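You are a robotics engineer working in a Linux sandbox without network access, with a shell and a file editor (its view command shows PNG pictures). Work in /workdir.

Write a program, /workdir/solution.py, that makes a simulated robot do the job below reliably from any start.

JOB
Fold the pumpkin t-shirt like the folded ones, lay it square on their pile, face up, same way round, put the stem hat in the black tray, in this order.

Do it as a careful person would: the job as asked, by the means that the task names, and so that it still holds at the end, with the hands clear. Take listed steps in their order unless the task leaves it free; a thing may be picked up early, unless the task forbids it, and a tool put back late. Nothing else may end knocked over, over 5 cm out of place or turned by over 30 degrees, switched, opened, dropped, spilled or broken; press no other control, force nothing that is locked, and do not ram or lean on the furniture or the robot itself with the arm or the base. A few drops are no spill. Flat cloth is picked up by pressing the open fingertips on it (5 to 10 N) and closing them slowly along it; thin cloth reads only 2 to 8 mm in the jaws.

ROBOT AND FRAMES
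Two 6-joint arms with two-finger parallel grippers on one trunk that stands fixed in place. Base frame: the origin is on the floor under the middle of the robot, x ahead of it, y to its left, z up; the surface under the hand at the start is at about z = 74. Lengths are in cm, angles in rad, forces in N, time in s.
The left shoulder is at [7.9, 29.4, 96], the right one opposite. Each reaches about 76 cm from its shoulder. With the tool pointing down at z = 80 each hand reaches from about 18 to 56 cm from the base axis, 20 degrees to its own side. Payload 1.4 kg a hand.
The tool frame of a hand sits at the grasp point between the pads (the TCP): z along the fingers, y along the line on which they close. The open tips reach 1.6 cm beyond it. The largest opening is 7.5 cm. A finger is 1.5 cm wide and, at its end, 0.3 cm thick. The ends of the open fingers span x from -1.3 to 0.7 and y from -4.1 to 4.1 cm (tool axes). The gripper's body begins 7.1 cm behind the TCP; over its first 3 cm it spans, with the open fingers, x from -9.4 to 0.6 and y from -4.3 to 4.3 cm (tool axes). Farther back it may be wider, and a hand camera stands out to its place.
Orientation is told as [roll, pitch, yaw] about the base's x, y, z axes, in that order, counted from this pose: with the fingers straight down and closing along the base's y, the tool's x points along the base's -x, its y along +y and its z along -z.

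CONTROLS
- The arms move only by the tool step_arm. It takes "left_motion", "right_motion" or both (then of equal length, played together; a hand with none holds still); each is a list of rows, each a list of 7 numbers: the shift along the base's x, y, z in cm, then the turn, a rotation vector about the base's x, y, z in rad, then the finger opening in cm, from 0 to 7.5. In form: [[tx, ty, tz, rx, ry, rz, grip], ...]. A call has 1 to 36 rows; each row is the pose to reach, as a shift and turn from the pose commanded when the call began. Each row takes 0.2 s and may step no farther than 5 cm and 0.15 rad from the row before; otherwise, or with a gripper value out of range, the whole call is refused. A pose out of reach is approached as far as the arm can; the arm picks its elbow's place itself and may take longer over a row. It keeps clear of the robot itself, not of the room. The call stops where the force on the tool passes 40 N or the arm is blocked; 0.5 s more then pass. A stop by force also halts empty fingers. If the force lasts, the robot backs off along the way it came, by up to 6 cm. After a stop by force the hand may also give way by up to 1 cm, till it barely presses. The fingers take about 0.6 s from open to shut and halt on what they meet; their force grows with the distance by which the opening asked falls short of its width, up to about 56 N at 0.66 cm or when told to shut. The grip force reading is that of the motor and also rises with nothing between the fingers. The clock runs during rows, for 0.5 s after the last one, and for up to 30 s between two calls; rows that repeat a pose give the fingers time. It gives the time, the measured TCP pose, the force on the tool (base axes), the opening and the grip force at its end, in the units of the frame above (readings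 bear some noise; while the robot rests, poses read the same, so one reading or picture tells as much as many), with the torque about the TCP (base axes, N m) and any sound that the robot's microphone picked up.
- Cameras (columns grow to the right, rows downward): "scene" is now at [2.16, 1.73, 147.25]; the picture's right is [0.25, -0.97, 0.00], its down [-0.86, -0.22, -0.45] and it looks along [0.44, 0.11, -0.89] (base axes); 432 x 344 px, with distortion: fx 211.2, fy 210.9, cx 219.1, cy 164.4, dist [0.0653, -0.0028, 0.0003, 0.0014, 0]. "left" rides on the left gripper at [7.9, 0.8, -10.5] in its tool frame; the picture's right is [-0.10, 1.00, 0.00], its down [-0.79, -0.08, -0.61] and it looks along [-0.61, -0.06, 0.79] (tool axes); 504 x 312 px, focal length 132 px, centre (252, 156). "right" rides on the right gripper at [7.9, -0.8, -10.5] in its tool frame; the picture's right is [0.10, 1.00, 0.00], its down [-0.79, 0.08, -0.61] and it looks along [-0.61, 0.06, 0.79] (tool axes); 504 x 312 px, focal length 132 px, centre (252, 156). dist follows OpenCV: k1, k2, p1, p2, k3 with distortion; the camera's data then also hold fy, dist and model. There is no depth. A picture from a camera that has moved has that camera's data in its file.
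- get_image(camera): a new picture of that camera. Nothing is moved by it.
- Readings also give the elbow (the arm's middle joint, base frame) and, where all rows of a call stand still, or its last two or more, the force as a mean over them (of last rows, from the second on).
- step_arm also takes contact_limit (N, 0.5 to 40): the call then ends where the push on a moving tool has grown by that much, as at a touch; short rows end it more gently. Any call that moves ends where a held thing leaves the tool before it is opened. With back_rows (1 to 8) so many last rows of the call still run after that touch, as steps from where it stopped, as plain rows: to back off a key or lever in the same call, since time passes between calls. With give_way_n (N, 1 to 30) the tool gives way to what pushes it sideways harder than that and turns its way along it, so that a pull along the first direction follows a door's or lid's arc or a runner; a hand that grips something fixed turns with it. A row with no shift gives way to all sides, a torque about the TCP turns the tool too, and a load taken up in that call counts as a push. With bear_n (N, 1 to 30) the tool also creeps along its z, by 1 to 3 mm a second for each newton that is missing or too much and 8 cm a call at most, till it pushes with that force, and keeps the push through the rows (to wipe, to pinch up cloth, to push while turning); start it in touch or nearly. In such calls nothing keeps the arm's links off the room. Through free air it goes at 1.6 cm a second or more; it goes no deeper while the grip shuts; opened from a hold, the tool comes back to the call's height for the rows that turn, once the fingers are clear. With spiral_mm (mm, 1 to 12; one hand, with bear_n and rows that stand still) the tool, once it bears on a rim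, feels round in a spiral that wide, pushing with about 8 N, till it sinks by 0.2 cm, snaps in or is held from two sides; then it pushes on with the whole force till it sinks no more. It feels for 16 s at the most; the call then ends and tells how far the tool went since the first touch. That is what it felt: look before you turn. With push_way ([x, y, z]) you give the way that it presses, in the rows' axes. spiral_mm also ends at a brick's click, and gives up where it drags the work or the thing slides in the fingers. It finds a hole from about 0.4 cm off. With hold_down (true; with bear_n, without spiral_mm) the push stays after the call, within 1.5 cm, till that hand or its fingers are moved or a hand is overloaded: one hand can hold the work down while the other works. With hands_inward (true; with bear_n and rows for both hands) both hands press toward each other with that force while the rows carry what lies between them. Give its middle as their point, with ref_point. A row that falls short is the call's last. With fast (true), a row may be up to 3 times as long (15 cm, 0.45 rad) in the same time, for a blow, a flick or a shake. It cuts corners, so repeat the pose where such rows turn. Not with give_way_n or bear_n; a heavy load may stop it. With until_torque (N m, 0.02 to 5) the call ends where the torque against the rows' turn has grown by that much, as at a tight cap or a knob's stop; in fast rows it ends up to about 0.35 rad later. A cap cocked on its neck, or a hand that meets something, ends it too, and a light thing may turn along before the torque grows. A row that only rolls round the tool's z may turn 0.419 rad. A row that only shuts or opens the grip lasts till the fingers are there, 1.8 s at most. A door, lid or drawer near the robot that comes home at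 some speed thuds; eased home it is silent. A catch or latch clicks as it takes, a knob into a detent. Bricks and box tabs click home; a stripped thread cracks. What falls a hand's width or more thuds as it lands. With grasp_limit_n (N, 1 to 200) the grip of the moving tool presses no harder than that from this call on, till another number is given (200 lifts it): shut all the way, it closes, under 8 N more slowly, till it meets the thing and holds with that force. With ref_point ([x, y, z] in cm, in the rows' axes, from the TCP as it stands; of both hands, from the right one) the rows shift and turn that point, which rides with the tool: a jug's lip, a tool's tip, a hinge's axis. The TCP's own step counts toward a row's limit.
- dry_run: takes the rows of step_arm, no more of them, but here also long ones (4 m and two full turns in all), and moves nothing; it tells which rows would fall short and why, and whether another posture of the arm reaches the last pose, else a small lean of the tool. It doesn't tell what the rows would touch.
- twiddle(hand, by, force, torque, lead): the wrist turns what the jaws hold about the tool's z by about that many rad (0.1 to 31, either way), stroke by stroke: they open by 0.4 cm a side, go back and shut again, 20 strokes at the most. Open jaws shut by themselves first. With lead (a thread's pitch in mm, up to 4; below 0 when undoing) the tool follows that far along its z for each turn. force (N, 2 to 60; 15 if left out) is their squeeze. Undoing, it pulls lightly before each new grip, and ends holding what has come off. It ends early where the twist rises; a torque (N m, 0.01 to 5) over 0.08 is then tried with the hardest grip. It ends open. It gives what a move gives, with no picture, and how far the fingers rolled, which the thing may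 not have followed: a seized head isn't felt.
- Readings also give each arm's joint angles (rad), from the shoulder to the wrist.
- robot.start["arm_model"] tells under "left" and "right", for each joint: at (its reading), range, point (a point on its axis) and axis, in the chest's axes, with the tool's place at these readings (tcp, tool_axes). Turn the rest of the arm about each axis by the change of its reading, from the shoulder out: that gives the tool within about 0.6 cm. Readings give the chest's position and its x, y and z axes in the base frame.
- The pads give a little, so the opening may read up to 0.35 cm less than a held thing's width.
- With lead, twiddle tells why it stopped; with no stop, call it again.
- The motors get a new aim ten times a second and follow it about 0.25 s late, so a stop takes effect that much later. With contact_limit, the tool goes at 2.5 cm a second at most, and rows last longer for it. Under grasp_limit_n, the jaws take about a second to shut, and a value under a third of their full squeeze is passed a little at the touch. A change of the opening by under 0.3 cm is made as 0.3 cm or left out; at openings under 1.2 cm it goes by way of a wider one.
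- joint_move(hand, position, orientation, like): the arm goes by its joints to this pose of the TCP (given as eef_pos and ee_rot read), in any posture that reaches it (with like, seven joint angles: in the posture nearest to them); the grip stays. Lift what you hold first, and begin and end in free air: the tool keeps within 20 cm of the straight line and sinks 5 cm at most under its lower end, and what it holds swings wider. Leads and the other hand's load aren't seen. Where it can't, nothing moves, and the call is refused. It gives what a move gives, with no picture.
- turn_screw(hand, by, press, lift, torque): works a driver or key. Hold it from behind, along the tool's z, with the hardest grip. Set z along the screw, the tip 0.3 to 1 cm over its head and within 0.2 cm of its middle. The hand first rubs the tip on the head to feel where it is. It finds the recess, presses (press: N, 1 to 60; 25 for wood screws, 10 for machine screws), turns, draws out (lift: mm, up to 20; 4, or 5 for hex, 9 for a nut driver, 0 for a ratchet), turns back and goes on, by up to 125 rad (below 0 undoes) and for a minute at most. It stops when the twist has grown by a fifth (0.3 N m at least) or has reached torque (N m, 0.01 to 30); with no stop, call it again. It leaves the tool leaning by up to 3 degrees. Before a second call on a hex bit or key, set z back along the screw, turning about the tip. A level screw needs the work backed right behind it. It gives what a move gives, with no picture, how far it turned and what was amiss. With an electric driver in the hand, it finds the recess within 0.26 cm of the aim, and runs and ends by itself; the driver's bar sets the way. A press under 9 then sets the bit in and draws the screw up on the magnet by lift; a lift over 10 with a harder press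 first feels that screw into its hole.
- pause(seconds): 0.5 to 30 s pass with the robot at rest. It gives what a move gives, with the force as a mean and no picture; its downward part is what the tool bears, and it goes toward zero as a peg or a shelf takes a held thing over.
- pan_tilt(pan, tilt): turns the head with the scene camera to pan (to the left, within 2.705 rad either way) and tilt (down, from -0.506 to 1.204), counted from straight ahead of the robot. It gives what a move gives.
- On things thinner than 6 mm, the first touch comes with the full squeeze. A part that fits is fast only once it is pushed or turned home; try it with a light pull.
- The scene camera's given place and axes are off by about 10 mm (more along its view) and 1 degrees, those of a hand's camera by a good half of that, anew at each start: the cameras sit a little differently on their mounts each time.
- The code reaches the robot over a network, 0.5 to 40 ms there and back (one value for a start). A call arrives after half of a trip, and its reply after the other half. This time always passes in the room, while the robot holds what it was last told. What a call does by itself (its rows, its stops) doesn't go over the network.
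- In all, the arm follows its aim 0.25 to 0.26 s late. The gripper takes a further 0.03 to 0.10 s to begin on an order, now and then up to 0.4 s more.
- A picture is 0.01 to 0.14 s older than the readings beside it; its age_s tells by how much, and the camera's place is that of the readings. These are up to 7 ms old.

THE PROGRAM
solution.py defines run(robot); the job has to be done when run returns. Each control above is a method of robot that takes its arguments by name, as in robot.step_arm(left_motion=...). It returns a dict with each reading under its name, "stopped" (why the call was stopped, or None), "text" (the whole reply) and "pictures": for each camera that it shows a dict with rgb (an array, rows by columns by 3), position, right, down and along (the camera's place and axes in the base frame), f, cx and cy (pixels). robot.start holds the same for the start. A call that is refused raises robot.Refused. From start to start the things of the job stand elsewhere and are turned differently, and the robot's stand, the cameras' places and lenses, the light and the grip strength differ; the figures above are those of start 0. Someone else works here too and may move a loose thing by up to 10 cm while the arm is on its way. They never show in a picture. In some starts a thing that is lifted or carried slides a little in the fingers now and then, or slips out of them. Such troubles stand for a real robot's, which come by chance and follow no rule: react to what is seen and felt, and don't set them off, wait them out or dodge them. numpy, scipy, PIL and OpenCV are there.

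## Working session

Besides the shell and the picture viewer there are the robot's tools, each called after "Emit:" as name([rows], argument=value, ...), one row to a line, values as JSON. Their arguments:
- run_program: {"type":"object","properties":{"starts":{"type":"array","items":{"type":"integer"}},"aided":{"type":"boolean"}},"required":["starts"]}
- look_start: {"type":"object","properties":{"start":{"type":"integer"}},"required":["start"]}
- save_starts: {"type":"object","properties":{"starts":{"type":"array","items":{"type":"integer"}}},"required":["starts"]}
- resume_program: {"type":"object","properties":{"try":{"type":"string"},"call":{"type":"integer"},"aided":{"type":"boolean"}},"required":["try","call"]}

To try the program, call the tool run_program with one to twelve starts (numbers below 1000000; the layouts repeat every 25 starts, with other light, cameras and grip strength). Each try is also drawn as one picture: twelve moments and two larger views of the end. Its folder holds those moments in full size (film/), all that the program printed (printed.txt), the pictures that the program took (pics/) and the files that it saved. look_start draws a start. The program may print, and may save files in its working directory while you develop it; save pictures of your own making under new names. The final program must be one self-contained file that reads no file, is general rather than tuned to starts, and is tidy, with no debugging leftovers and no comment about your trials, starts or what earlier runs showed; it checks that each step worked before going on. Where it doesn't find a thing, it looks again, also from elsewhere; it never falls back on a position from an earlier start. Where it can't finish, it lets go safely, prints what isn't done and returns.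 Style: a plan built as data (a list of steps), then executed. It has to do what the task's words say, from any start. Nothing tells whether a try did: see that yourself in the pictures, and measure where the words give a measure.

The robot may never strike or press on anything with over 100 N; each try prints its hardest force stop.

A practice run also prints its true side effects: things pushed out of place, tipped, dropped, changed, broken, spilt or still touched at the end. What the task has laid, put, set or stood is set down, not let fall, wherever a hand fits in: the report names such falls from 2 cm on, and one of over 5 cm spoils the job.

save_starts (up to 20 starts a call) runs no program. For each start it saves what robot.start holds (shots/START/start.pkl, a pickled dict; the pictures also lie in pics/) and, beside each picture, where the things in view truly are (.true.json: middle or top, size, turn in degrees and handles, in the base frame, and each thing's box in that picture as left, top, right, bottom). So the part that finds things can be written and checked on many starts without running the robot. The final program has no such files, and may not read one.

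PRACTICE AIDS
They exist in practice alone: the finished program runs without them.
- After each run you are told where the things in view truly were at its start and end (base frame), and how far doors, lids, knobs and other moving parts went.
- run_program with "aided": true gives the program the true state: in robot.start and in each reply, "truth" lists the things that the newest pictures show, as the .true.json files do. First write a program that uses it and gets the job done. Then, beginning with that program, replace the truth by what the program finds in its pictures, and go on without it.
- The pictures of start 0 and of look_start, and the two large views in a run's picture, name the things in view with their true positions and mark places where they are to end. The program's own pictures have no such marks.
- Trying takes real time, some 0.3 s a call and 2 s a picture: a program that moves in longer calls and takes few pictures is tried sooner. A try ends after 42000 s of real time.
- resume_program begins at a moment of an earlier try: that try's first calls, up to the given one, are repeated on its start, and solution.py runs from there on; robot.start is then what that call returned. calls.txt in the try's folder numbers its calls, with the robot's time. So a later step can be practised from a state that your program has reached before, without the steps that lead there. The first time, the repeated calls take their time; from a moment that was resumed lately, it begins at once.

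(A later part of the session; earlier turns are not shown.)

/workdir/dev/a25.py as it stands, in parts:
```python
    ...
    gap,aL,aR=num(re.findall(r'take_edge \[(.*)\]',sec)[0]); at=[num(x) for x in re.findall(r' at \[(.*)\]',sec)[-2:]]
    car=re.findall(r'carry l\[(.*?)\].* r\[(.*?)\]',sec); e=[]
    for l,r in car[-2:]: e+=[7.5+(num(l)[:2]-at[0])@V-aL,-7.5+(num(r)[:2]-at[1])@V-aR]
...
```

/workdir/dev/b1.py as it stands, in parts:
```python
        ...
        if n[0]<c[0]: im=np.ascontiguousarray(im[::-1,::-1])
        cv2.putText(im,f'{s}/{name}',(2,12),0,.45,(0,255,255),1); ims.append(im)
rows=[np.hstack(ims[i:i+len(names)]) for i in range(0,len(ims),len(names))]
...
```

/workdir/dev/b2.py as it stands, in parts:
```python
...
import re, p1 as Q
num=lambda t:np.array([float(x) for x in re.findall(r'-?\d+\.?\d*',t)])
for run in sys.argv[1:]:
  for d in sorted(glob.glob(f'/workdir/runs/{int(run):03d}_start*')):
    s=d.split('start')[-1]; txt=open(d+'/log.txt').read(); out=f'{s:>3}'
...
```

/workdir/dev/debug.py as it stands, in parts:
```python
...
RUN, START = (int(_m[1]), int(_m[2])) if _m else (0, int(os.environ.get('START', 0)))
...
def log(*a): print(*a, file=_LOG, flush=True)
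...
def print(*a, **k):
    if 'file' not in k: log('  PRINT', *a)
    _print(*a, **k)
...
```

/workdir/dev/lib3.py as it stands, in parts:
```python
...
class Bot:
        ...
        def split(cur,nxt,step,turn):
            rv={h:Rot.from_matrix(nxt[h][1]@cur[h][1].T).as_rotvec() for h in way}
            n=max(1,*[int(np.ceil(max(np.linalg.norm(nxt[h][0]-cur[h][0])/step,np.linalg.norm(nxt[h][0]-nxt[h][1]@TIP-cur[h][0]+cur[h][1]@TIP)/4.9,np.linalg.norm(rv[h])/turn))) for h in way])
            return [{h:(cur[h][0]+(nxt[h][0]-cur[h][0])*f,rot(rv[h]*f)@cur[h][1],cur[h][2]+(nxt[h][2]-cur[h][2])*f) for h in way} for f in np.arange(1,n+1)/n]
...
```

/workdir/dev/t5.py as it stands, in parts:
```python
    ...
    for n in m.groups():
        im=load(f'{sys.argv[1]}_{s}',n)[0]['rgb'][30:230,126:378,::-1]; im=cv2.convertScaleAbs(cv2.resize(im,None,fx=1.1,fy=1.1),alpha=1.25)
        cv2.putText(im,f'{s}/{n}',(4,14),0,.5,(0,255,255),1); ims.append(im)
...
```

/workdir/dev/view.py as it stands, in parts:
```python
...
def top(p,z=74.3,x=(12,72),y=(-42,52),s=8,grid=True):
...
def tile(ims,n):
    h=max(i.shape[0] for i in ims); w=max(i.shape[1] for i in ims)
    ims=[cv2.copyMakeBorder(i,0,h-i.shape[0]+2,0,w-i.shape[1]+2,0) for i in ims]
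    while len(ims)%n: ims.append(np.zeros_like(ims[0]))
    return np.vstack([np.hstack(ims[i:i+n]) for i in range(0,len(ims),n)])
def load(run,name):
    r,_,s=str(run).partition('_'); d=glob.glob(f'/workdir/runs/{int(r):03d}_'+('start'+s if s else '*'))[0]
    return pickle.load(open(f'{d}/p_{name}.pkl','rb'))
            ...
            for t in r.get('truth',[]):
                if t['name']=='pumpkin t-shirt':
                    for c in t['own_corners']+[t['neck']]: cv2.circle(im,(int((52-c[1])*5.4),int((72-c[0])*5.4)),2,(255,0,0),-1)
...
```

View /workdir/v/o.png

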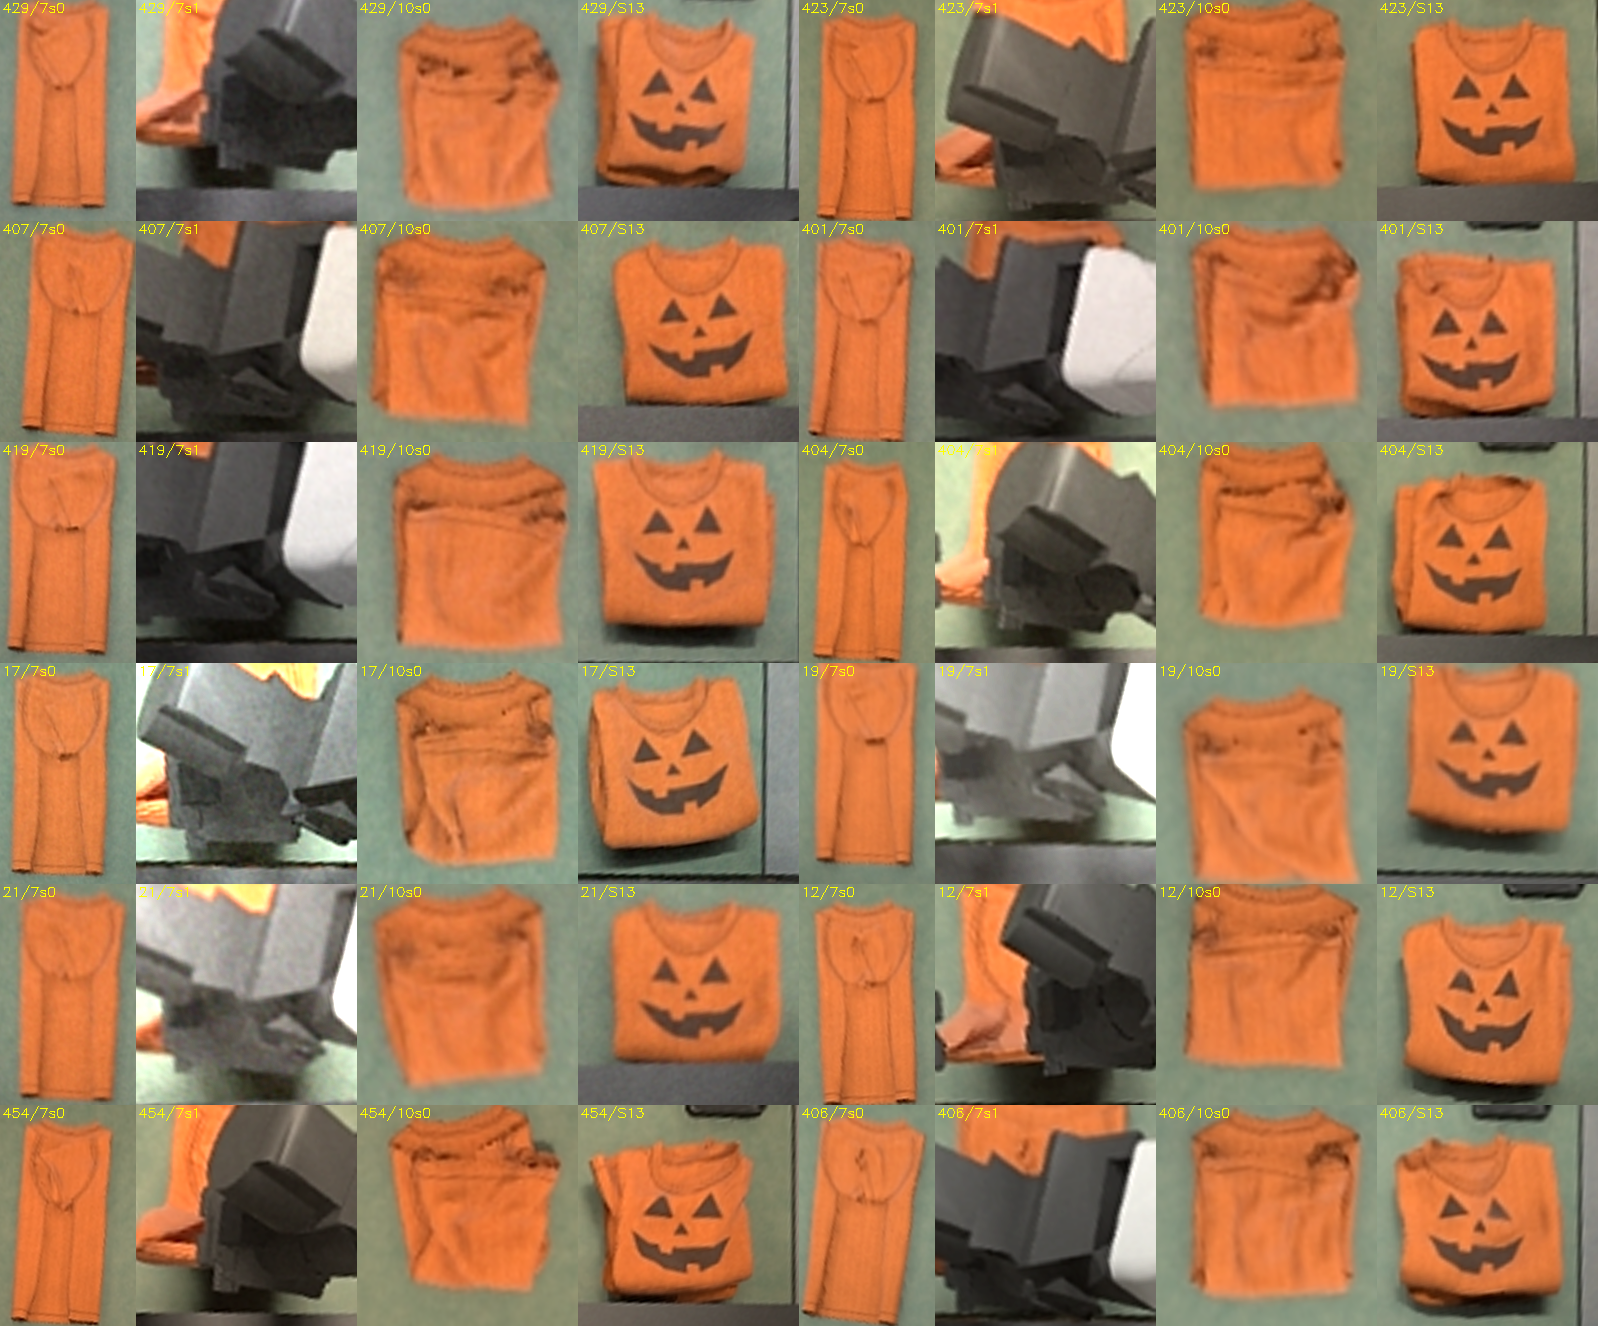

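```bash
cd /workdir/dev; python3 - <<'E'
from view import *
import re
txt=open('/workdir/runs/037_start401/log.txt').read(); prev=None
for n in re.findall(r'pic (\d+\w\d+)',txt):
    r=load('37_401',n)[1]; t=[(x['centre'],x.get('yaw')) for x in r['truth'] if x['name']=='red plug']
    if t and t!=prev: print(n,t); prev=t
E
sed -n '/== 2 /,/== 4 /p' ../runs/037_start401/log.txt | cut -c1-150 | grep -v pic
cat > b4.py <<'E'
# b4.py RUN starts names: raw scene pictures cropped round the shirt
from view import *
ims=[]; k=float(os.environ.get('K',9))
for s in sys.argv[2].split(','):
  for name in sys.argv[3].split(','):
    try: p,r,_=load(f'{sys.argv[1]}_{s}',name)
    except Exception: continue
    n=[t for t in r['truth'] if t['name']=='pumpkin t-shirt'][0]['neck']
    x=(n[0]-25,n[0]+5); y=(n[1]-16,n[1]+16); im=top(p,z=75.5,s=k,x=x,y=y,grid=False)
    im=cv2.convertScaleAbs(im,alpha=235/np.percentile(im[...,2],95)); cv2.putText(im,f'{s}/{name}',(2,12),0,.45,(0,255,255),1); ims.append(im)
cv2.imwrite('/workdir/v/o.png',tile(ims,int(sys.argv[4])))
E
K=8 python3 b4.py 37 454,429,17,423,419 7s2,7s3,7s4,7s5,8s0 5
```

```text
0s0 [([48.2, 54.3, 74.7], 90.0)]
2l2 [([48.2, 54.2, 74.7], -88.0)]
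2l3 [([46.4, 53.7, 74.7], -170.0)]
== 2 fold the left side in (call 7) bias [0. 0.]
8 [11] rise l[30.3 34.9 85.4][0 1 0] F[0 0 -2] o5.5/0 r[30.2 16.6 83.8][10 -5 0] F[-1 -1 -1] o5.49/0 
9 [16] park l[24.2 50. 97.5][0 -17 45] F[0 0 -2] o4.0/0 r[24. -44.8 97. ][-3 -15 -29] F[1 0 -1] o3.93/0 
11 [18] come l[49.2 48.1 82.9][-2 -3 0] F[-2 -1 -2] o5.53/0 
  > match [0.9 2.1] q0.96 at [50.01 50.41]
13 [19] land_on_edges l[50. 49.6 78.1][-2 -3 0] F[-5 -2 0] o5.53/0 
  > match [-1.3 -0.2] q0.98 at [48.71 50.21]
15 [20] land_on_edges l[48.5 49.7 75.4][-3 -1 0] F[2 1 -1] o3.73/0 
16 [22] press l[48.7 49.8 74.7][-3 -2 0] F[0 0 3] o3.73/0 
  > match [-0.2 -0.2] q0.92 at [48.51 50.01]
18 [24] pinch_up l[48.8 48.6 74.1][-2 -2 0] F[1 2 5] o0.0/36 
19 [25] lift l[48. 48.3 75.7][-3 0 0] F[-2 -1 -1] o0.0/36 
20 [27] pinch_up l[48.2 48.4 76.1][-3 0 0] F[0 0 0] o5.46/0 
21 [28] land_on_edges l[48.8 49.3 78.2][-1 -1 0] F[-3 -2 0] o5.46/0 
  > match [-0.1  0.3] q0.96 at [48.41 50.31]
23 [29] land_on_edges l[49. 49.5 76.9][-1 -2 0] F[1 0 1] o3.86/0 
24 [31] press l[48.9 49.6 74.5][-1 -2 0] F[-1 -1 0] o3.86/0 
25 [33] press l[49. 49.7 74. ][-1 -2 0] F[0 -2 4] o3.85/0 
  > match [ 0.3 -0.1] q0.93 at [48.71 50.21]
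27 [35] pinch_up l[49. 48.7 74.1][0 -2 0] F[1 1 6] o0.18/53 
28 [36] lift l[48.8 48.5 76.1][-1 -1 0] F[-2 -1 0] o0.18/53 
29 [40] swing l[49.4 28.9 77.8][-1 -2 -1] F[-2 0 1] o0.18/53 
  > hem_width 26.89
31 [42] fold_side l[50.9 26.8 77.8][-1 -2 -1] F[-2 0 0] o0.18/53 
  > hem_width 24.81
33 [42] fold_side l[51.4 26.1 77.7][-1 -2 -1] F[-2 1 0] o0.18/54 
  > hem_width 24.29
36 [45] release l[51. 22.8 82.8][0 0 -1] F[-1 1 -1] o2.46/0 
38 [46] rise l[51.1 22.7 85.8][0 -1 -1] F[-2 0 -2] o2.46/0 
39 [49] park l[24.1 50. 97.9][0 -17 45] F[1 0 1] o4.06/0 
  > after: True shirt [19.29 26.76] 2.4 out [36.16  9.71] [ 29.73 -23.8 ]
== 3 draw the right sleeve within easy reach (call 40) bias [-0.4  1.9]
  > room_before_hem 1.3828125
  > overreach [-4.57 10.94]
  > after: True shirt [19.29 26.76] 2.4 out [36.16  9.71] [ 29.73 -23.8 ]
== 4 fold the right side in (call 41) bias [-0.4  1.9]
```

View /workdir/v/o.png

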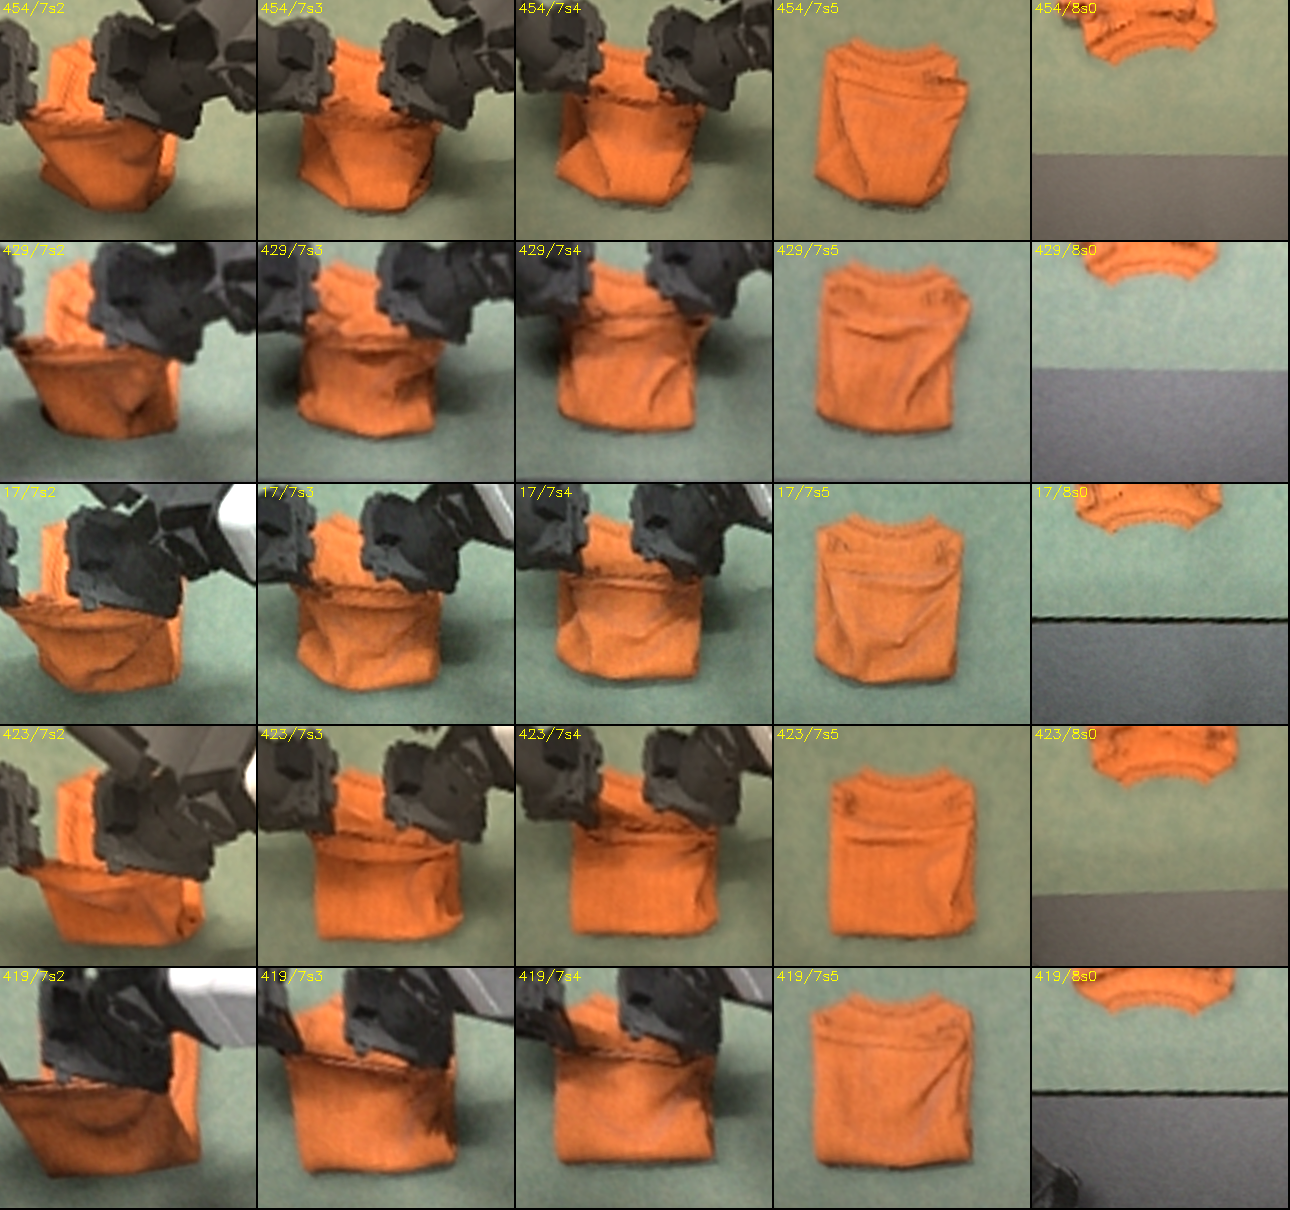

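```bash
cd /workdir/dev; python3 view.py 37_401 3 2l0:z 2l1:z 2l2:z 2l3:z 2l4:z 2s0:t; for s in 454 429; do sed -n '/== 7 /,/== 8 /p' ../runs/037_start$s/log.txt | grep -v -E "rise|park|pic 7[lr][0-3] |missed_layers|land_on|come|lift" | cut -c1-175; done
```

```text
== 7 fold the hem up to the collar (call 61) bias [ 0.1 -0.6]
62 pic 7s0 [[28.4, 7.7, 74.7], [28.4, 16.6, 74.7], [57.5, 3.9, 74.9], [59.0, 13.9, 76.0]] [66.3, 7.8, 74.2] 76.4
  > match [ 0.6 -0.2] q1.00 at [28.18 16.95]
  > match [ 1.8 -3.5] q0.97 at [28.63  2.95]
  > match [0.4 0. ] q0.99 at [28.58 16.95]
  > match [ 0.3 -3.1] q0.98 at [29.15  3.05]
70 [88] press l[29.2 16.9 74.3][11 -33 -100] F[-3 4 14] o3.8/0 r[30.1 6.2 73.9][-11 -33 92] F[0 0 1] o3.77/0 
71 [90] press r[30.1 6.2 73.6][-11 -33 92] F[-2 -3 7] o3.77/0 
  > match [ 0.1 -0.3] q1.00 at [28.68 16.65]
  > match [ 0.  -1.5] q0.99 at [29.37  4.64]
75 [94] press r[29.9 4.6 73.7][-11 -33 92] F[0 -1 2] o3.77/0 
76 [96] press r[29.9 4.7 73.6][-11 -33 92] F[-2 -3 8] o3.77/0 
  > match [ 0.1 -0.3] q0.99 at [29.47  4.34]
78 [98] pinch_up l[31.6 16.1 74.1][13 -34 -101] F[-2 0 6] o0.31/53 r[32.2 5.6 73.5][-12 -35 93] F[-3 -2 5] o0.31/53 
82 pic 7r4 [[32.3, 7.7, 77.1], [32.6, 15.3, 78.1], [56.7, 3.9, 74.9], [58.2, 13.9, 76.0]] [65.5, 7.8, 74.2] 79.3
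  > take_edge [13.55  5.79 -4.68]
84 [104] carry l[20.6 16.8 93.2][11 -34 -101] F[0 0 -1] o0.31/53 r[21.3 3.8 93. ][-12 -33 93] F[1 0 -1] o0.31/53 
85 pic 7s1 [[19.6, 6.6, 93.8], [20.1, 15.9, 94.1], [35.9, 3.7, 74.9], [37.5, 13.8, 75.9]] [44.7, 7.6, 74.2] 95.4
86 pic 7l4 [[19.6, 6.6, 93.8], [20.1, 15.9, 94.2], [35.9, 3.7, 74.9], [37.5, 13.8, 75.9]] [44.7, 7.6, 74.2] 95.4
87 pic 7r5 [[19.6, 6.6, 93.8], [20.1, 15.8, 94.2], [35.9, 3.7, 74.9], [37.5, 13.8, 75.9]] [44.7, 7.6, 74.2] 95.4
88 [105] carry l[30.1 16.2 87.6][6 -34 -98] F[-3 -2 0] o0.31/52 r[30.7 3.4 88.2][-7 -34 90] F[-2 0 -1] o0.31/53 
89 pic 7s2 [[29.4, 6.1, 88.9], [29.7, 15.4, 88.3], [35.9, 3.7, 74.9], [37.5, 13.8, 75.9]] [44.7, 7.6, 74.2] 90.5
90 pic 7l5 [[29.4, 6.1, 88.9], [29.8, 15.4, 88.4], [35.9, 3.7, 74.9], [37.5, 13.8, 75.9]] [44.7, 7.6, 74.2] 90.5
  > match [-2.6 -1.8] q0.95 at [43.38 15.19]
91 pic 7r6 [[29.4, 6.1, 88.9], [29.8, 15.4, 88.4], [35.9, 3.7, 74.9], [37.5, 13.8, 75.9]] [44.7, 7.6, 74.2] 90.5
  > match [-4.  -4.9] q0.99 at [42.58 -2.99]
92 [107] carry l[34.2 14.2 79.7][1 -34 -95] F[0 -1 1] o0.31/54 r[34.3 1.6 80.1][-1 -34 87] F[0 1 0] o0.31/53 
93 pic 7s3 [[33.3, 4.2, 80.7], [34.0, 13.4, 80.3], [35.9, 3.7, 74.9], [37.3, 13.7, 76.0]] [44.7, 7.6, 74.2] 82.3
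94 pic 7l6 [[33.3, 4.2, 80.7], [34.0, 13.4, 80.3], [35.9, 3.7, 74.9], [37.3, 13.7, 76.0]] [44.7, 7.6, 74.2] 82.3
  > match [0.4 0. ] q0.91 at [43.78 15.19]
95 pic 7r7 [[33.3, 4.2, 80.7], [34.0, 13.4, 80.3], [35.9, 3.7, 74.9], [37.3, 13.7, 76.0]] [44.7, 7.6, 74.2] 82.3
  > match [0.9 1.9] q0.95 at [43.48 -1.09]
  > centre -0.13
96 [108] carry l[37.9 13.6 76.9][1 -34 -95] F[-1 -1 1] o0.31/53 r[37.6 1. 76.8][-1 -34 87] F[-2 0 1] o0.31/54 
97 pic 7s4 [[36.7, 3.5, 77.4], [37.6, 12.7, 77.5], [36.0, 3.7, 74.5], [37.9, 13.7, 74.8]] [44.7, 7.6, 74.2] 79.0
98 pic 7l7 [[36.7, 3.5, 77.4], [37.6, 12.7, 77.5], [36.0, 3.7, 74.5], [37.9, 13.7, 74.8]] [44.7, 7.6, 74.2] 79.0
99 [110] release l[39.7 16.1 81.1][-1 -33 -93] F[-1 0 -1] o2.52/0 r[39.4 -1.8 81.1][0 -33 86] F[1 1 0] o2.52/0 
100 pic 7l8 [[39.3, 2.8, 76.8], [42.0, 12.8, 76.5], [35.9, 3.7, 74.6], [37.8, 13.6, 75.2]] [44.7, 7.6, 74.2] 78.8
101 [111] let_fall l[37.8 22.5 84.6][0 -32 -94] F[1 0 0] o2.52/0 r[36.3 -7.5 84.4][-1 -33 86] F[2 1 -1] o2.52/0 
104 pic 7s5 [[39.3, 2.8, 76.8], [42.0, 12.8, 76.5], [35.9, 3.7, 74.6], [37.8, 13.6, 75.2]] [44.7, 7.6, 74.2] 78.8
  > after: True shirt [27.06 11.8 ] -4.0 box [34.29  9.43] -7.0 [19.16 17.01  0.98]
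== 8 turn the folded shirt round (call 104) bias [ 1.2 -1.1]
== 7 fold the hem up to the collar (call 65) bias [-3.2 -0.1]
66 pic 7s0 [[28.2, 5.8, 74.7], [28.4, 16.0, 74.8], [58.3, 5.1, 74.8], [58.4, 14.9, 76.0]] [66.4, 9.2, 74.2] 76.3
  > match [ 1.5 -0.3] q1.00 at [28.4  17.99]
  > match [ 2.7 -4.2] q0.97 at [29.23  2.41]
  > match [0.2 0.1] q1.00 at [28.6  18.09]
  > match [ 0.1 -3.2] q0.99 at [29.45  3.07]
74 [94] press l[29. 18. 74.2][11 -33 -97] F[-2 3 9] o3.84/0 r[30.5 6.9 74.2][-11 -32 94] F[0 0 0] o3.75/0 
75 [96] press r[30.5 6.9 73.6][-11 -32 94] F[-2 -3 7] o3.75/0 
  > match [ 0.1 -0.6] q1.00 at [28.7  17.49]
  > match [-0.1 -1.6] q0.99 at [29.46  4.77]
79 [99] press r[30. 4.8 73.8][-11 -32 94] F[0 1 1] o3.75/0 
80 [101] press r[30. 4.8 73.6][-11 -32 94] F[-2 -4 8] o3.75/0 
  > match [0.1 0.2] q0.99 at [29.56  4.97]
82 [103] pinch_up l[31. 17.5 74.1][12 -34 -98] F[-1 1 6] o0.27/53 r[32.4 5.8 73.5][-12 -35 95] F[-2 -2 5] o0.29/53 
86 pic 7r4 [[32.4, 6.9, 77.6], [31.1, 15.9, 78.6], [57.4, 5.2, 74.8], [57.5, 15.1, 76.0]] [65.5, 9.3, 74.2] 79.6
  > take_edge [14.78  6.7  -5.65]
88 [109] carry l[20.4 17.8 93.2][12 -34 -99] F[0 0 -1] o0.27/53 r[21.3 3.7 93. ][-12 -33 95] F[-1 1 -2] o0.29/54 
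89 pic 7s1 [[19.5, 5.2, 94.3], [19.1, 15.9, 94.5], [36.6, 4.3, 74.7], [36.9, 14.1, 75.9]] [44.8, 8.3, 74.2] 95.7
90 pic 7l4 [[19.5, 5.2, 94.3], [19.1, 15.9, 94.5], [36.6, 4.3, 74.7], [36.9, 14.1, 75.9]] [44.8, 8.3, 74.2] 95.7
91 pic 7r5 [[19.5, 5.2, 94.3], [19.1, 15.9, 94.5], [36.6, 4.3, 74.7], [36.9, 14.1, 75.9]] [44.8, 8.3, 74.2] 95.7
92 [110] carry l[29.8 17.7 87.5][6 -34 -95] F[-2 -1 0] o0.27/53 r[30.5 3.7 88.2][-6 -34 92] F[-1 0 0] o0.29/52 
93 pic 7s2 [[29.1, 5.1, 89.4], [28.7, 15.9, 88.8], [36.6, 4.3, 74.8], [36.8, 14.1, 76.0]] [44.8, 8.3, 74.2] 90.8
94 pic 7l5 [[29.1, 5.1, 89.4], [28.7, 15.9, 88.8], [36.6, 4.3, 74.8], [36.8, 14.1, 76.0]] [44.8, 8.3, 74.2] 90.8
  > match [-2.2 -1.5] q0.96 at [43.53 16.53]
95 pic 7r6 [[29.1, 5.1, 89.4], [28.7, 15.9, 88.8], [36.6, 4.3, 74.8], [36.8, 14.1, 76.0]] [44.8, 8.3, 74.2] 90.8
  > match [-2.6 -5. ] q0.96 at [43.93 -1.3 ]
96 [112] carry l[34.6 16. 79.7][1 -34 -92] F[-1 0 0] o0.27/53 r[35.1 2.3 79.9][-1 -34 89] F[0 1 1] o0.29/52 
97 pic 7s3 [[34.0, 3.5, 81.1], [33.6, 14.2, 80.9], [36.6, 4.3, 74.7], [36.8, 14.1, 76.0]] [44.8, 8.2, 74.2] 82.5
98 pic 7l6 [[34.0, 3.5, 81.1], [33.6, 14.2, 80.9], [36.6, 4.3, 74.7], [36.8, 14.1, 76.0]] [44.8, 8.2, 74.2] 82.5
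  > match [0.3 0.1] q0.92 at [43.83 16.63]
99 pic 7r7 [[34.0, 3.5, 81.1], [33.6, 14.2, 80.9], [36.6, 4.3, 74.7], [36.8, 14.1, 76.0]] [44.8, 8.2, 74.2] 82.5
  > match [0.9 1. ] q0.92 at [44.83 -0.3 ]
  > centre -0.81
100 [113] carry l[38.1 15. 76.7][1 -34 -92] F[0 -1 1] o0.27/53 r[39.2 1.4 77. ][-1 -34 89] F[-2 1 1] o0.29/52 
101 pic 7s4 [[38.2, 2.5, 78.2], [37.1, 13.1, 77.9], [36.8, 4.2, 74.5], [37.2, 13.7, 74.7]] [44.8, 8.2, 74.2] 79.6
102 pic 7l7 [[38.2, 2.5, 78.2], [37.1, 13.1, 77.9], [36.8, 4.2, 74.5], [37.2, 13.7, 74.7]] [44.8, 8.2, 74.2] 79.6
103 [115] release l[39.8 17.6 81.1][-1 -33 -91] F[1 -1 -1] o2.46/0 r[41.2 -1.4 81.5][0 -33 88] F[0 1 -1] o2.48/0 
104 pic 7l8 [[40.3, 1.7, 77.3], [41.5, 12.2, 76.9], [36.7, 4.2, 74.5], [37.2, 13.9, 75.1]] [44.8, 8.2, 74.2] 78.6
105 [116] let_fall l[37.7 23.8 84.4][0 -33 -91] F[1 0 -1] o2.46/0 r[38.3 -7.1 84.7][-1 -33 88] F[1 1 0] o2.48/0 
108 pic 7s5 [[40.3, 1.7, 77.3], [41.5, 12.2, 76.9], [36.7, 4.2, 74.5], [37.2, 13.9, 75.1]] [44.8, 8.2, 74.2] 78.6
  > after: True shirt [29.9  11.97] -1.8 box [36.41  9.94] -3.0 [20.03 17.39  0.99]
== 8 turn the folded shirt round (call 108) bias [-1.4 -0.9]
```

View /workdir/v/o.png

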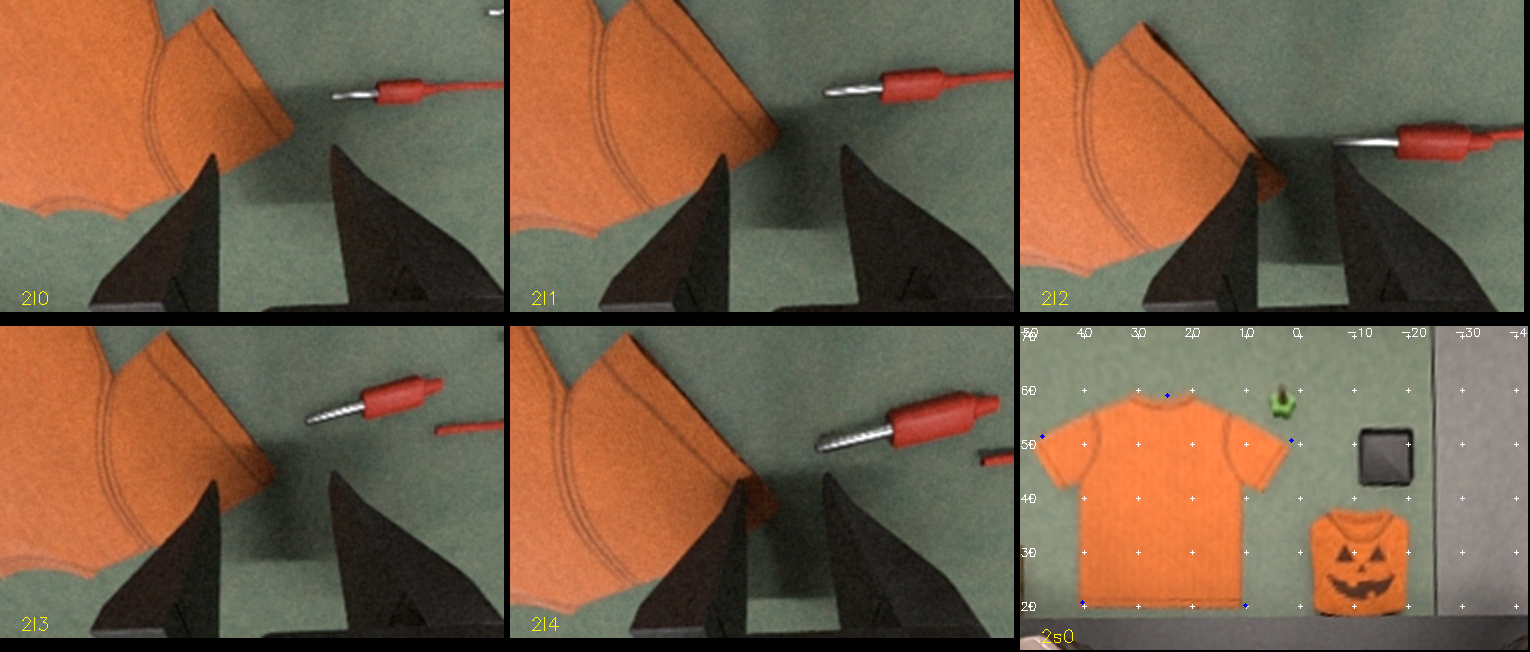

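```bash
cd /workdir/dev; for d in ../runs/03[247]_start*; do echo -n "$(basename $d | sed 's/_start/:/') "; grep "mount_error" $d/log.txt | sed 's/  > mount_error//' | tr '\n' ' '; grep -m1 "pinch_up" $d/log.txt | sed 's/.* o/o/'; done
cat > b5.py <<'E'
# b5.py RUN..: hem's sideways travel: read (mean of hands) vs true; drift at release; gaps
from view import *
import re
num=lambda t:np.array(re.findall(r'-?\d+\.?\d*',t),float); A=[]
for run in sys.argv[1:]:
  for d in sorted(glob.glob(f'/workdir/runs/{int(run):03d}_start*')):
    s=d.split('start')[-1]; txt=open(d+'/log.txt').read(); sec=txt.split('== 7 ')[1].split('\n== ')[0]
    if len(re.findall('take_edge',sec))!=1: continue
    P=lambda t:[num(x) for x in re.findall(r'pic \w+ (.*)',t)]
    p0=P(sec)[0]; held=P(sec[:sec.index(' release ')])[-1]; aft=P(sec)[-1]
    sh={h:num(re.findall(r'pinch_up.* %s\[(.*?)\]\[.*?\] F\S*.*? o0\.'%h,sec)[-1]) for h in 'lr'}
    l,r=map(num,re.findall(r'carry l\[(.*?)\].* r\[(.*?)\]',sec)[-1])
    mid=lambda p:(p[1]+p[4])/2; w=lambda p:p[4]-p[1]
    tl,tr=l[1]-sh['l'][1],r[1]-sh['r'][1]; true=mid(held)-mid(p0)
    row=[p0[13],tl,tr,true,true-(tl+tr)/2,mid(aft)-mid(held),w(held)-w(p0),w(aft)-w(held),l[1]-r[1]-sh['l'][1]+sh['r'][1],aft[13]-held[13],l[0]-r[0],held[3]-held[0],aft[3]-aft[0],(aft[0]+aft[3])/2-aft[12]]
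    A.append(row); print(run,f'{s:>3}','y%3.0f L%5.1f R%5.1f true%5.1f err%5.1f | drift%5.1f | stretch true%5.1f after%5.1f read%5.1f nape%5.1f | dx read%5.1f true%5.1f after%5.1f | short%5.1f'%tuple(row))
A=np.array(A); print(A.mean(0).round(2)); print(A.std(0).round(2))
X=np.c_[A[:,1:3],A[:,0]-17,np.ones(len(A))]
for y in (A[:,3],A[:,3]+A[:,5]): c=np.linalg.lstsq(X,y,rcond=None)[0]; print(c.round(2),(y-X@c).std().round(2))
E
python3 b5.py 32 34 37
```

```text
032:300  [-0.4   0.   -0.42]  [-0.21  0.21  0.93] o0.22/57 
032:303  [-0.87 -0.56 -0.21]  [-0.89  0.08  0.12] o0.22/58 
032:304  [ 0.51 -0.39 -0.26]  [ 0.41 -0.24 -0.73] o0.29/53 
032:305  [ 0.31 -0.12 -0.08]  [-0.16 -0.17  0.76] o0.21/58 
032:306  [-0.79 -0.1   0.66]  [ 0.87 -0.08 -0.69] o0.23/32 
032:307  [ 0.04 -0.63  0.44]  [ 1.12 -0.13 -0.36] o0.22/58 
032:308  [-0.5  -0.39  1.07]  [-0.3  -0.56 -0.  ] o0.28/50 
032:309  [-1.08 -0.05  1.06]  [-0.01 -0.3   0.85] o0.28/50 
032:310  [ 0.02 -0.61 -0.16]  [ 0.53  0.26 -0.7 ] o0.21/55 
032:331  [-0.53 -0.19  0.54]  [-0.08  0.32  0.23] o0.2/50 
032:333  [-1.24  0.08  0.24]  [ 1.15  0.14 -0.3 ] o0.25/41 
032:335  [-0.47 -0.61  0.69]  [ 0.2  -0.02  0.04] o0.2/55 
034:37  None  [-0.3   0.4   0.23] o0.16/53 
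034:38  None  [-0.78  0.12  0.85] o0.22/57 
034:39  [-0.61  0.06  0.41]  [-0.44  0.24 -0.6 ] o0.25/58 
034:40  [-0.42 -0.13  0.1 ]  [0.06 0.4  0.24] o0.19/57 
034:41  [-0.42  0.86  0.4 ]  [-0.65 -0.01  0.77] o0.22/52 
034:42  [-0.02 -0.45  0.82]  [ 0.94 -0.14 -0.65] o0.23/46 
034:43  None  [-0.01 -0.29  0.05] o0.24/56 
034:44  [-0.28  0.13  0.69]  [-1.08  0.12  1.15] o0.24/41 
034:45  [-0.36 -0.48  0.62]  [-0.48 -0.32  0.18] o0.28/54 
034:46  None  None o0.16/59 
034:47  [-0.74 -0.18  0.63]  [-0.41  0.11  0.57] o0.23/53 
034:48  [ 0.4   0.02 -0.18]  [-0.7   0.45  1.09] o0.21/54 
037:12  [-0.26  0.43 -0.06]  [-0.13  0.07 -0.34] o0.18/53 
037:17  [-0.34 -0.66  0.17]  [-0.23 -0.05 -0.09] o0.24/58 
037:19  [-0.66  0.56  1.58]  [ 0.73  0.09 -0.16] o0.19/57 
037:21  [0.14 0.23 0.19]  [0.32 0.7  0.5 ] o0.18/59 
037:401  None  [-0.56  0.41  0.3 ] o0.0/36 
037:404  [-0.65  0.02  1.1 ]  [ 0.36 -0.03  0.22] o0.22/50 
037:406  [-0.27  1.04 -0.01]  None o0.18/50 
037:407  [-0.2   0.56  0.12]  [-0.03  0.11  0.48] o0.24/45 
037:419  [-0.06 -0.41  0.37]  [ 0.05  0.05 -0.47] o0.22/57 
037:423  [ 0.17  0.32 -0.27]  [-0.91  0.26  0.64] o0.22/55 
037:429  None  None o0.29/5 
037:454  [-0.56  0.38  0.81]  [ 0.06 -0.37  0.99] o0.23/43 
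32 300 y 18 L  2.8 R  0.6 true  1.8 err  0.1 | drift  0.5 | stretch true -0.1 after  0.0 read  2.2 nape  0.0 | dx read  0.8 true  1.1 after -0.2 | short -4.5
32 303 y  8 L -0.6 R -3.0 true -1.8 err -0.1 | drift  0.3 | stretch true -0.3 after -1.1 read  2.4 nape  0.0 | dx read  0.6 true  0.2 after -1.1 | short -5.0
32 304 y  9 L -4.2 R -6.4 true -5.4 err -0.1 | drift -0.8 | stretch true  1.2 after -0.2 read  2.2 nape  0.0 | dx read  0.1 true -1.8 after  0.7 | short -3.5
32 305 y 21 L -0.7 R -2.7 true -1.3 err  0.4 | drift  0.2 | stretch true  0.1 after -0.8 read  2.0 nape  0.0 | dx read  0.6 true  0.8 after -0.1 | short -4.4
32 306 y 17 L  1.2 R -0.7 true  0.4 err  0.1 | drift  0.3 | stretch true -0.1 after -0.8 read  1.9 nape  0.0 | dx read  1.5 true  1.1 after  0.0 | short -4.7
32 307 y 22 L  2.3 R -0.1 true  1.6 err  0.5 | drift -0.5 | stretch true  0.0 after  0.4 read  2.4 nape -0.1 | dx read  1.2 true  0.3 after  0.4 | short -5.3
32 308 y 17 L -1.3 R -3.7 true -1.8 err  0.7 | drift  0.3 | stretch true  0.5 after -0.4 read  2.4 nape  0.0 | dx read -2.0 true -1.0 after  0.6 | short -5.8
32 309 y 25 L -1.4 R -3.7 true -1.9 err  0.7 | drift  0.2 | stretch true  1.0 after  0.4 read  2.3 nape  0.0 | dx read -0.8 true -1.3 after -0.5 | short -5.4
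32 310 y 14 L -1.8 R -3.8 true -2.7 err  0.1 | drift -0.2 | stretch true  1.1 after  0.5 read  2.0 nape  0.0 | dx read  0.2 true  0.5 after -1.2 | short -5.8
32 331 y 19 L  1.6 R -0.4 true  1.0 err  0.4 | drift -0.2 | stretch true  0.1 after -0.7 read  2.0 nape  0.0 | dx read  1.4 true  1.0 after  0.1 | short -4.1
32 333 y 17 L -1.8 R -3.8 true -2.2 err  0.6 | drift  0.2 | stretch true  0.4 after -0.5 read  2.0 nape  0.0 | dx read -2.3 true -1.6 after -1.4 | short -4.7
32 335 y 13 L -1.4 R -3.0 true -1.9 err  0.3 | drift  0.2 | stretch true -0.3 after -0.4 read  1.6 nape  0.0 | dx read  0.2 true  0.5 after  0.3 | short -5.0
34  37 y 14 L  1.2 R -0.9 true  0.6 err  0.4 | drift -0.2 | stretch true  0.0 after -0.7 read  2.1 nape  0.0 | dx read  1.1 true  0.9 after  0.0 | short -5.1
34  38 y 13 L  0.8 R -1.2 true -0.4 err -0.2 | drift  0.0 | stretch true -0.3 after -0.4 read  2.0 nape  0.0 | dx read -0.9 true -0.8 after -0.3 | short -4.8
34  39 y 15 L -0.9 R -3.0 true -1.8 err  0.1 | drift  0.3 | stretch true  1.0 after -0.8 read  2.1 nape  0.0 | dx read -0.3 true -0.3 after  0.7 | short -6.1
34  40 y 25 L  1.7 R -0.7 true  0.7 err  0.2 | drift -0.2 | stretch true  1.7 after -0.2 read  2.4 nape  0.0 | dx read -0.6 true -0.4 after -0.3 | short -4.5
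34  41 y 16 L -0.8 R -2.5 true -1.0 err  0.6 | drift  0.4 | stretch true -0.6 after -0.2 read  1.7 nape  0.0 | dx read -0.1 true  0.0 after -1.2 | short -4.2
34  42 y 15 L -1.4 R -3.5 true -1.8 err  0.7 | drift -0.1 | stretch true  0.6 after -1.0 read  2.1 nape  0.0 | dx read  0.3 true  0.2 after  0.6 | short -5.0
34  43 y 26 L  2.0 R -0.6 true  1.7 err  1.0 | drift  0.7 | stretch true  0.6 after -0.8 read  2.6 nape  0.0 | dx read -2.3 true -2.2 after -2.2 | short -5.2
34  44 y 26 L -0.7 R -2.2 true -1.0 err  0.5 | drift -0.3 | stretch true -0.2 after  0.4 read  1.5 nape  0.0 | dx read  1.0 true  0.8 after -0.5 | short -3.6
34  45 y  9 L -0.2 R -2.1 true -0.6 err  0.6 | drift  0.2 | stretch true  0.0 after -0.3 read  1.9 nape  0.0 | dx read -0.4 true -0.6 after  0.0 | short -5.0
34  46 y 20 L  0.9 R -0.9 true  0.3 err  0.3 | drift -0.1 | stretch true -0.8 after -0.7 read  1.8 nape  0.0 | dx read  0.9 true  0.8 after -0.1 | short -3.4
34  47 y 15 L  1.1 R -1.1 true  0.4 err  0.4 | drift  0.6 | stretch true -0.3 after -0.9 read  2.2 nape  0.0 | dx read  1.4 true  1.0 after -0.2 | short -4.1
34  48 y 18 L -0.9 R -2.8 true -1.9 err -0.1 | drift  0.1 | stretch true -0.1 after -0.2 read  1.9 nape  0.0 | dx read  0.8 true  0.8 after  0.9 | short -3.8
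37  12 y 17 L  1.7 R -0.6 true  0.8 err  0.2 | drift  0.6 | stretch true  0.6 after -1.3 read  2.3 nape  0.0 | dx read -1.2 true -0.9 after -2.0 | short -4.5
37  17 y 14 L -2.2 R -4.1 true -2.7 err  0.5 | drift  0.4 | stretch true -0.1 after  0.2 read  1.9 nape  0.0 | dx read  0.5 true  0.4 after  1.7 | short -4.6
37  19 y 25 L  0.5 R -1.2 true -0.0 err  0.3 | drift  0.4 | stretch true -0.3 after -0.7 read  1.7 nape  0.0 | dx read  1.8 true  1.7 after  0.6 | short -4.4
37  21 y 20 L  0.4 R -1.6 true  0.0 err  0.6 | drift  0.2 | stretch true  0.4 after -1.0 read  2.0 nape  0.0 | dx read -0.4 true -0.5 after -0.8 | short -4.5
37 401 y 25 L -1.8 R -3.4 true -2.2 err  0.4 | drift -2.1 | stretch true  0.6 after -1.1 read  1.6 nape  0.0 | dx read  1.8 true  2.9 after  1.3 | short -2.8
37 404 y  8 L -2.7 R -4.8 true -3.6 err  0.2 | drift -0.2 | stretch true  0.9 after  0.0 read  2.1 nape  0.0 | dx read  0.7 true  1.6 after  2.4 | short -5.6
37 406 y 18 L  0.7 R -1.2 true -0.2 err  0.0 | drift -0.1 | stretch true -0.3 after -0.6 read  1.9 nape -0.2 | dx read  1.7 true  1.4 after  0.3 | short -3.3
37 407 y 23 L  0.5 R -1.4 true  0.1 err  0.6 | drift  0.1 | stretch true  0.4 after -1.2 read  1.9 nape  0.0 | dx read  1.7 true  1.0 after  0.3 | short -4.1
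37 419 y 25 L -0.4 R -2.4 true -1.2 err  0.2 | drift  0.0 | stretch true  0.4 after -0.8 read  2.0 nape  0.0 | dx read  1.2 true  0.9 after  0.1 | short -4.6
37 423 y 18 L -0.5 R -2.1 true -0.7 err  0.6 | drift  0.0 | stretch true -0.1 after  0.0 read  1.6 nape  0.0 | dx read  0.7 true  0.9 after  0.3 | short -4.7
37 429 y  9 L -2.5 R -4.4 true -3.1 err  0.3 | drift -0.9 | stretch true  0.4 after -0.1 read  1.9 nape  0.0 | dx read -1.1 true -1.1 after  1.2 | short -3.9
37 454 y  8 L -2.5 R -4.6 true -4.1 err -0.5 | drift -0.3 | stretch true  0.3 after  0.8 read  2.1 nape  0.0 | dx read  0.3 true  0.9 after  2.7 | short -4.1
[ 1.732e+01 -3.100e-01 -2.330e+00 -1.000e+00  3.300e-01 -1.000e-02
  2.300e-01 -4.200e-01  2.020e+00 -1.000e-02  2.800e-01  2.600e-01
  9.000e-02 -4.560e+00]
[5.43 1.6  1.56 1.65 0.29 0.5  0.54 0.52 0.26 0.04 1.11 1.08 1.03 0.74]
[0.57 0.42 0.03 0.14] 0.26
[ 1.05  0.07  0.01 -0.51] 0.56
```

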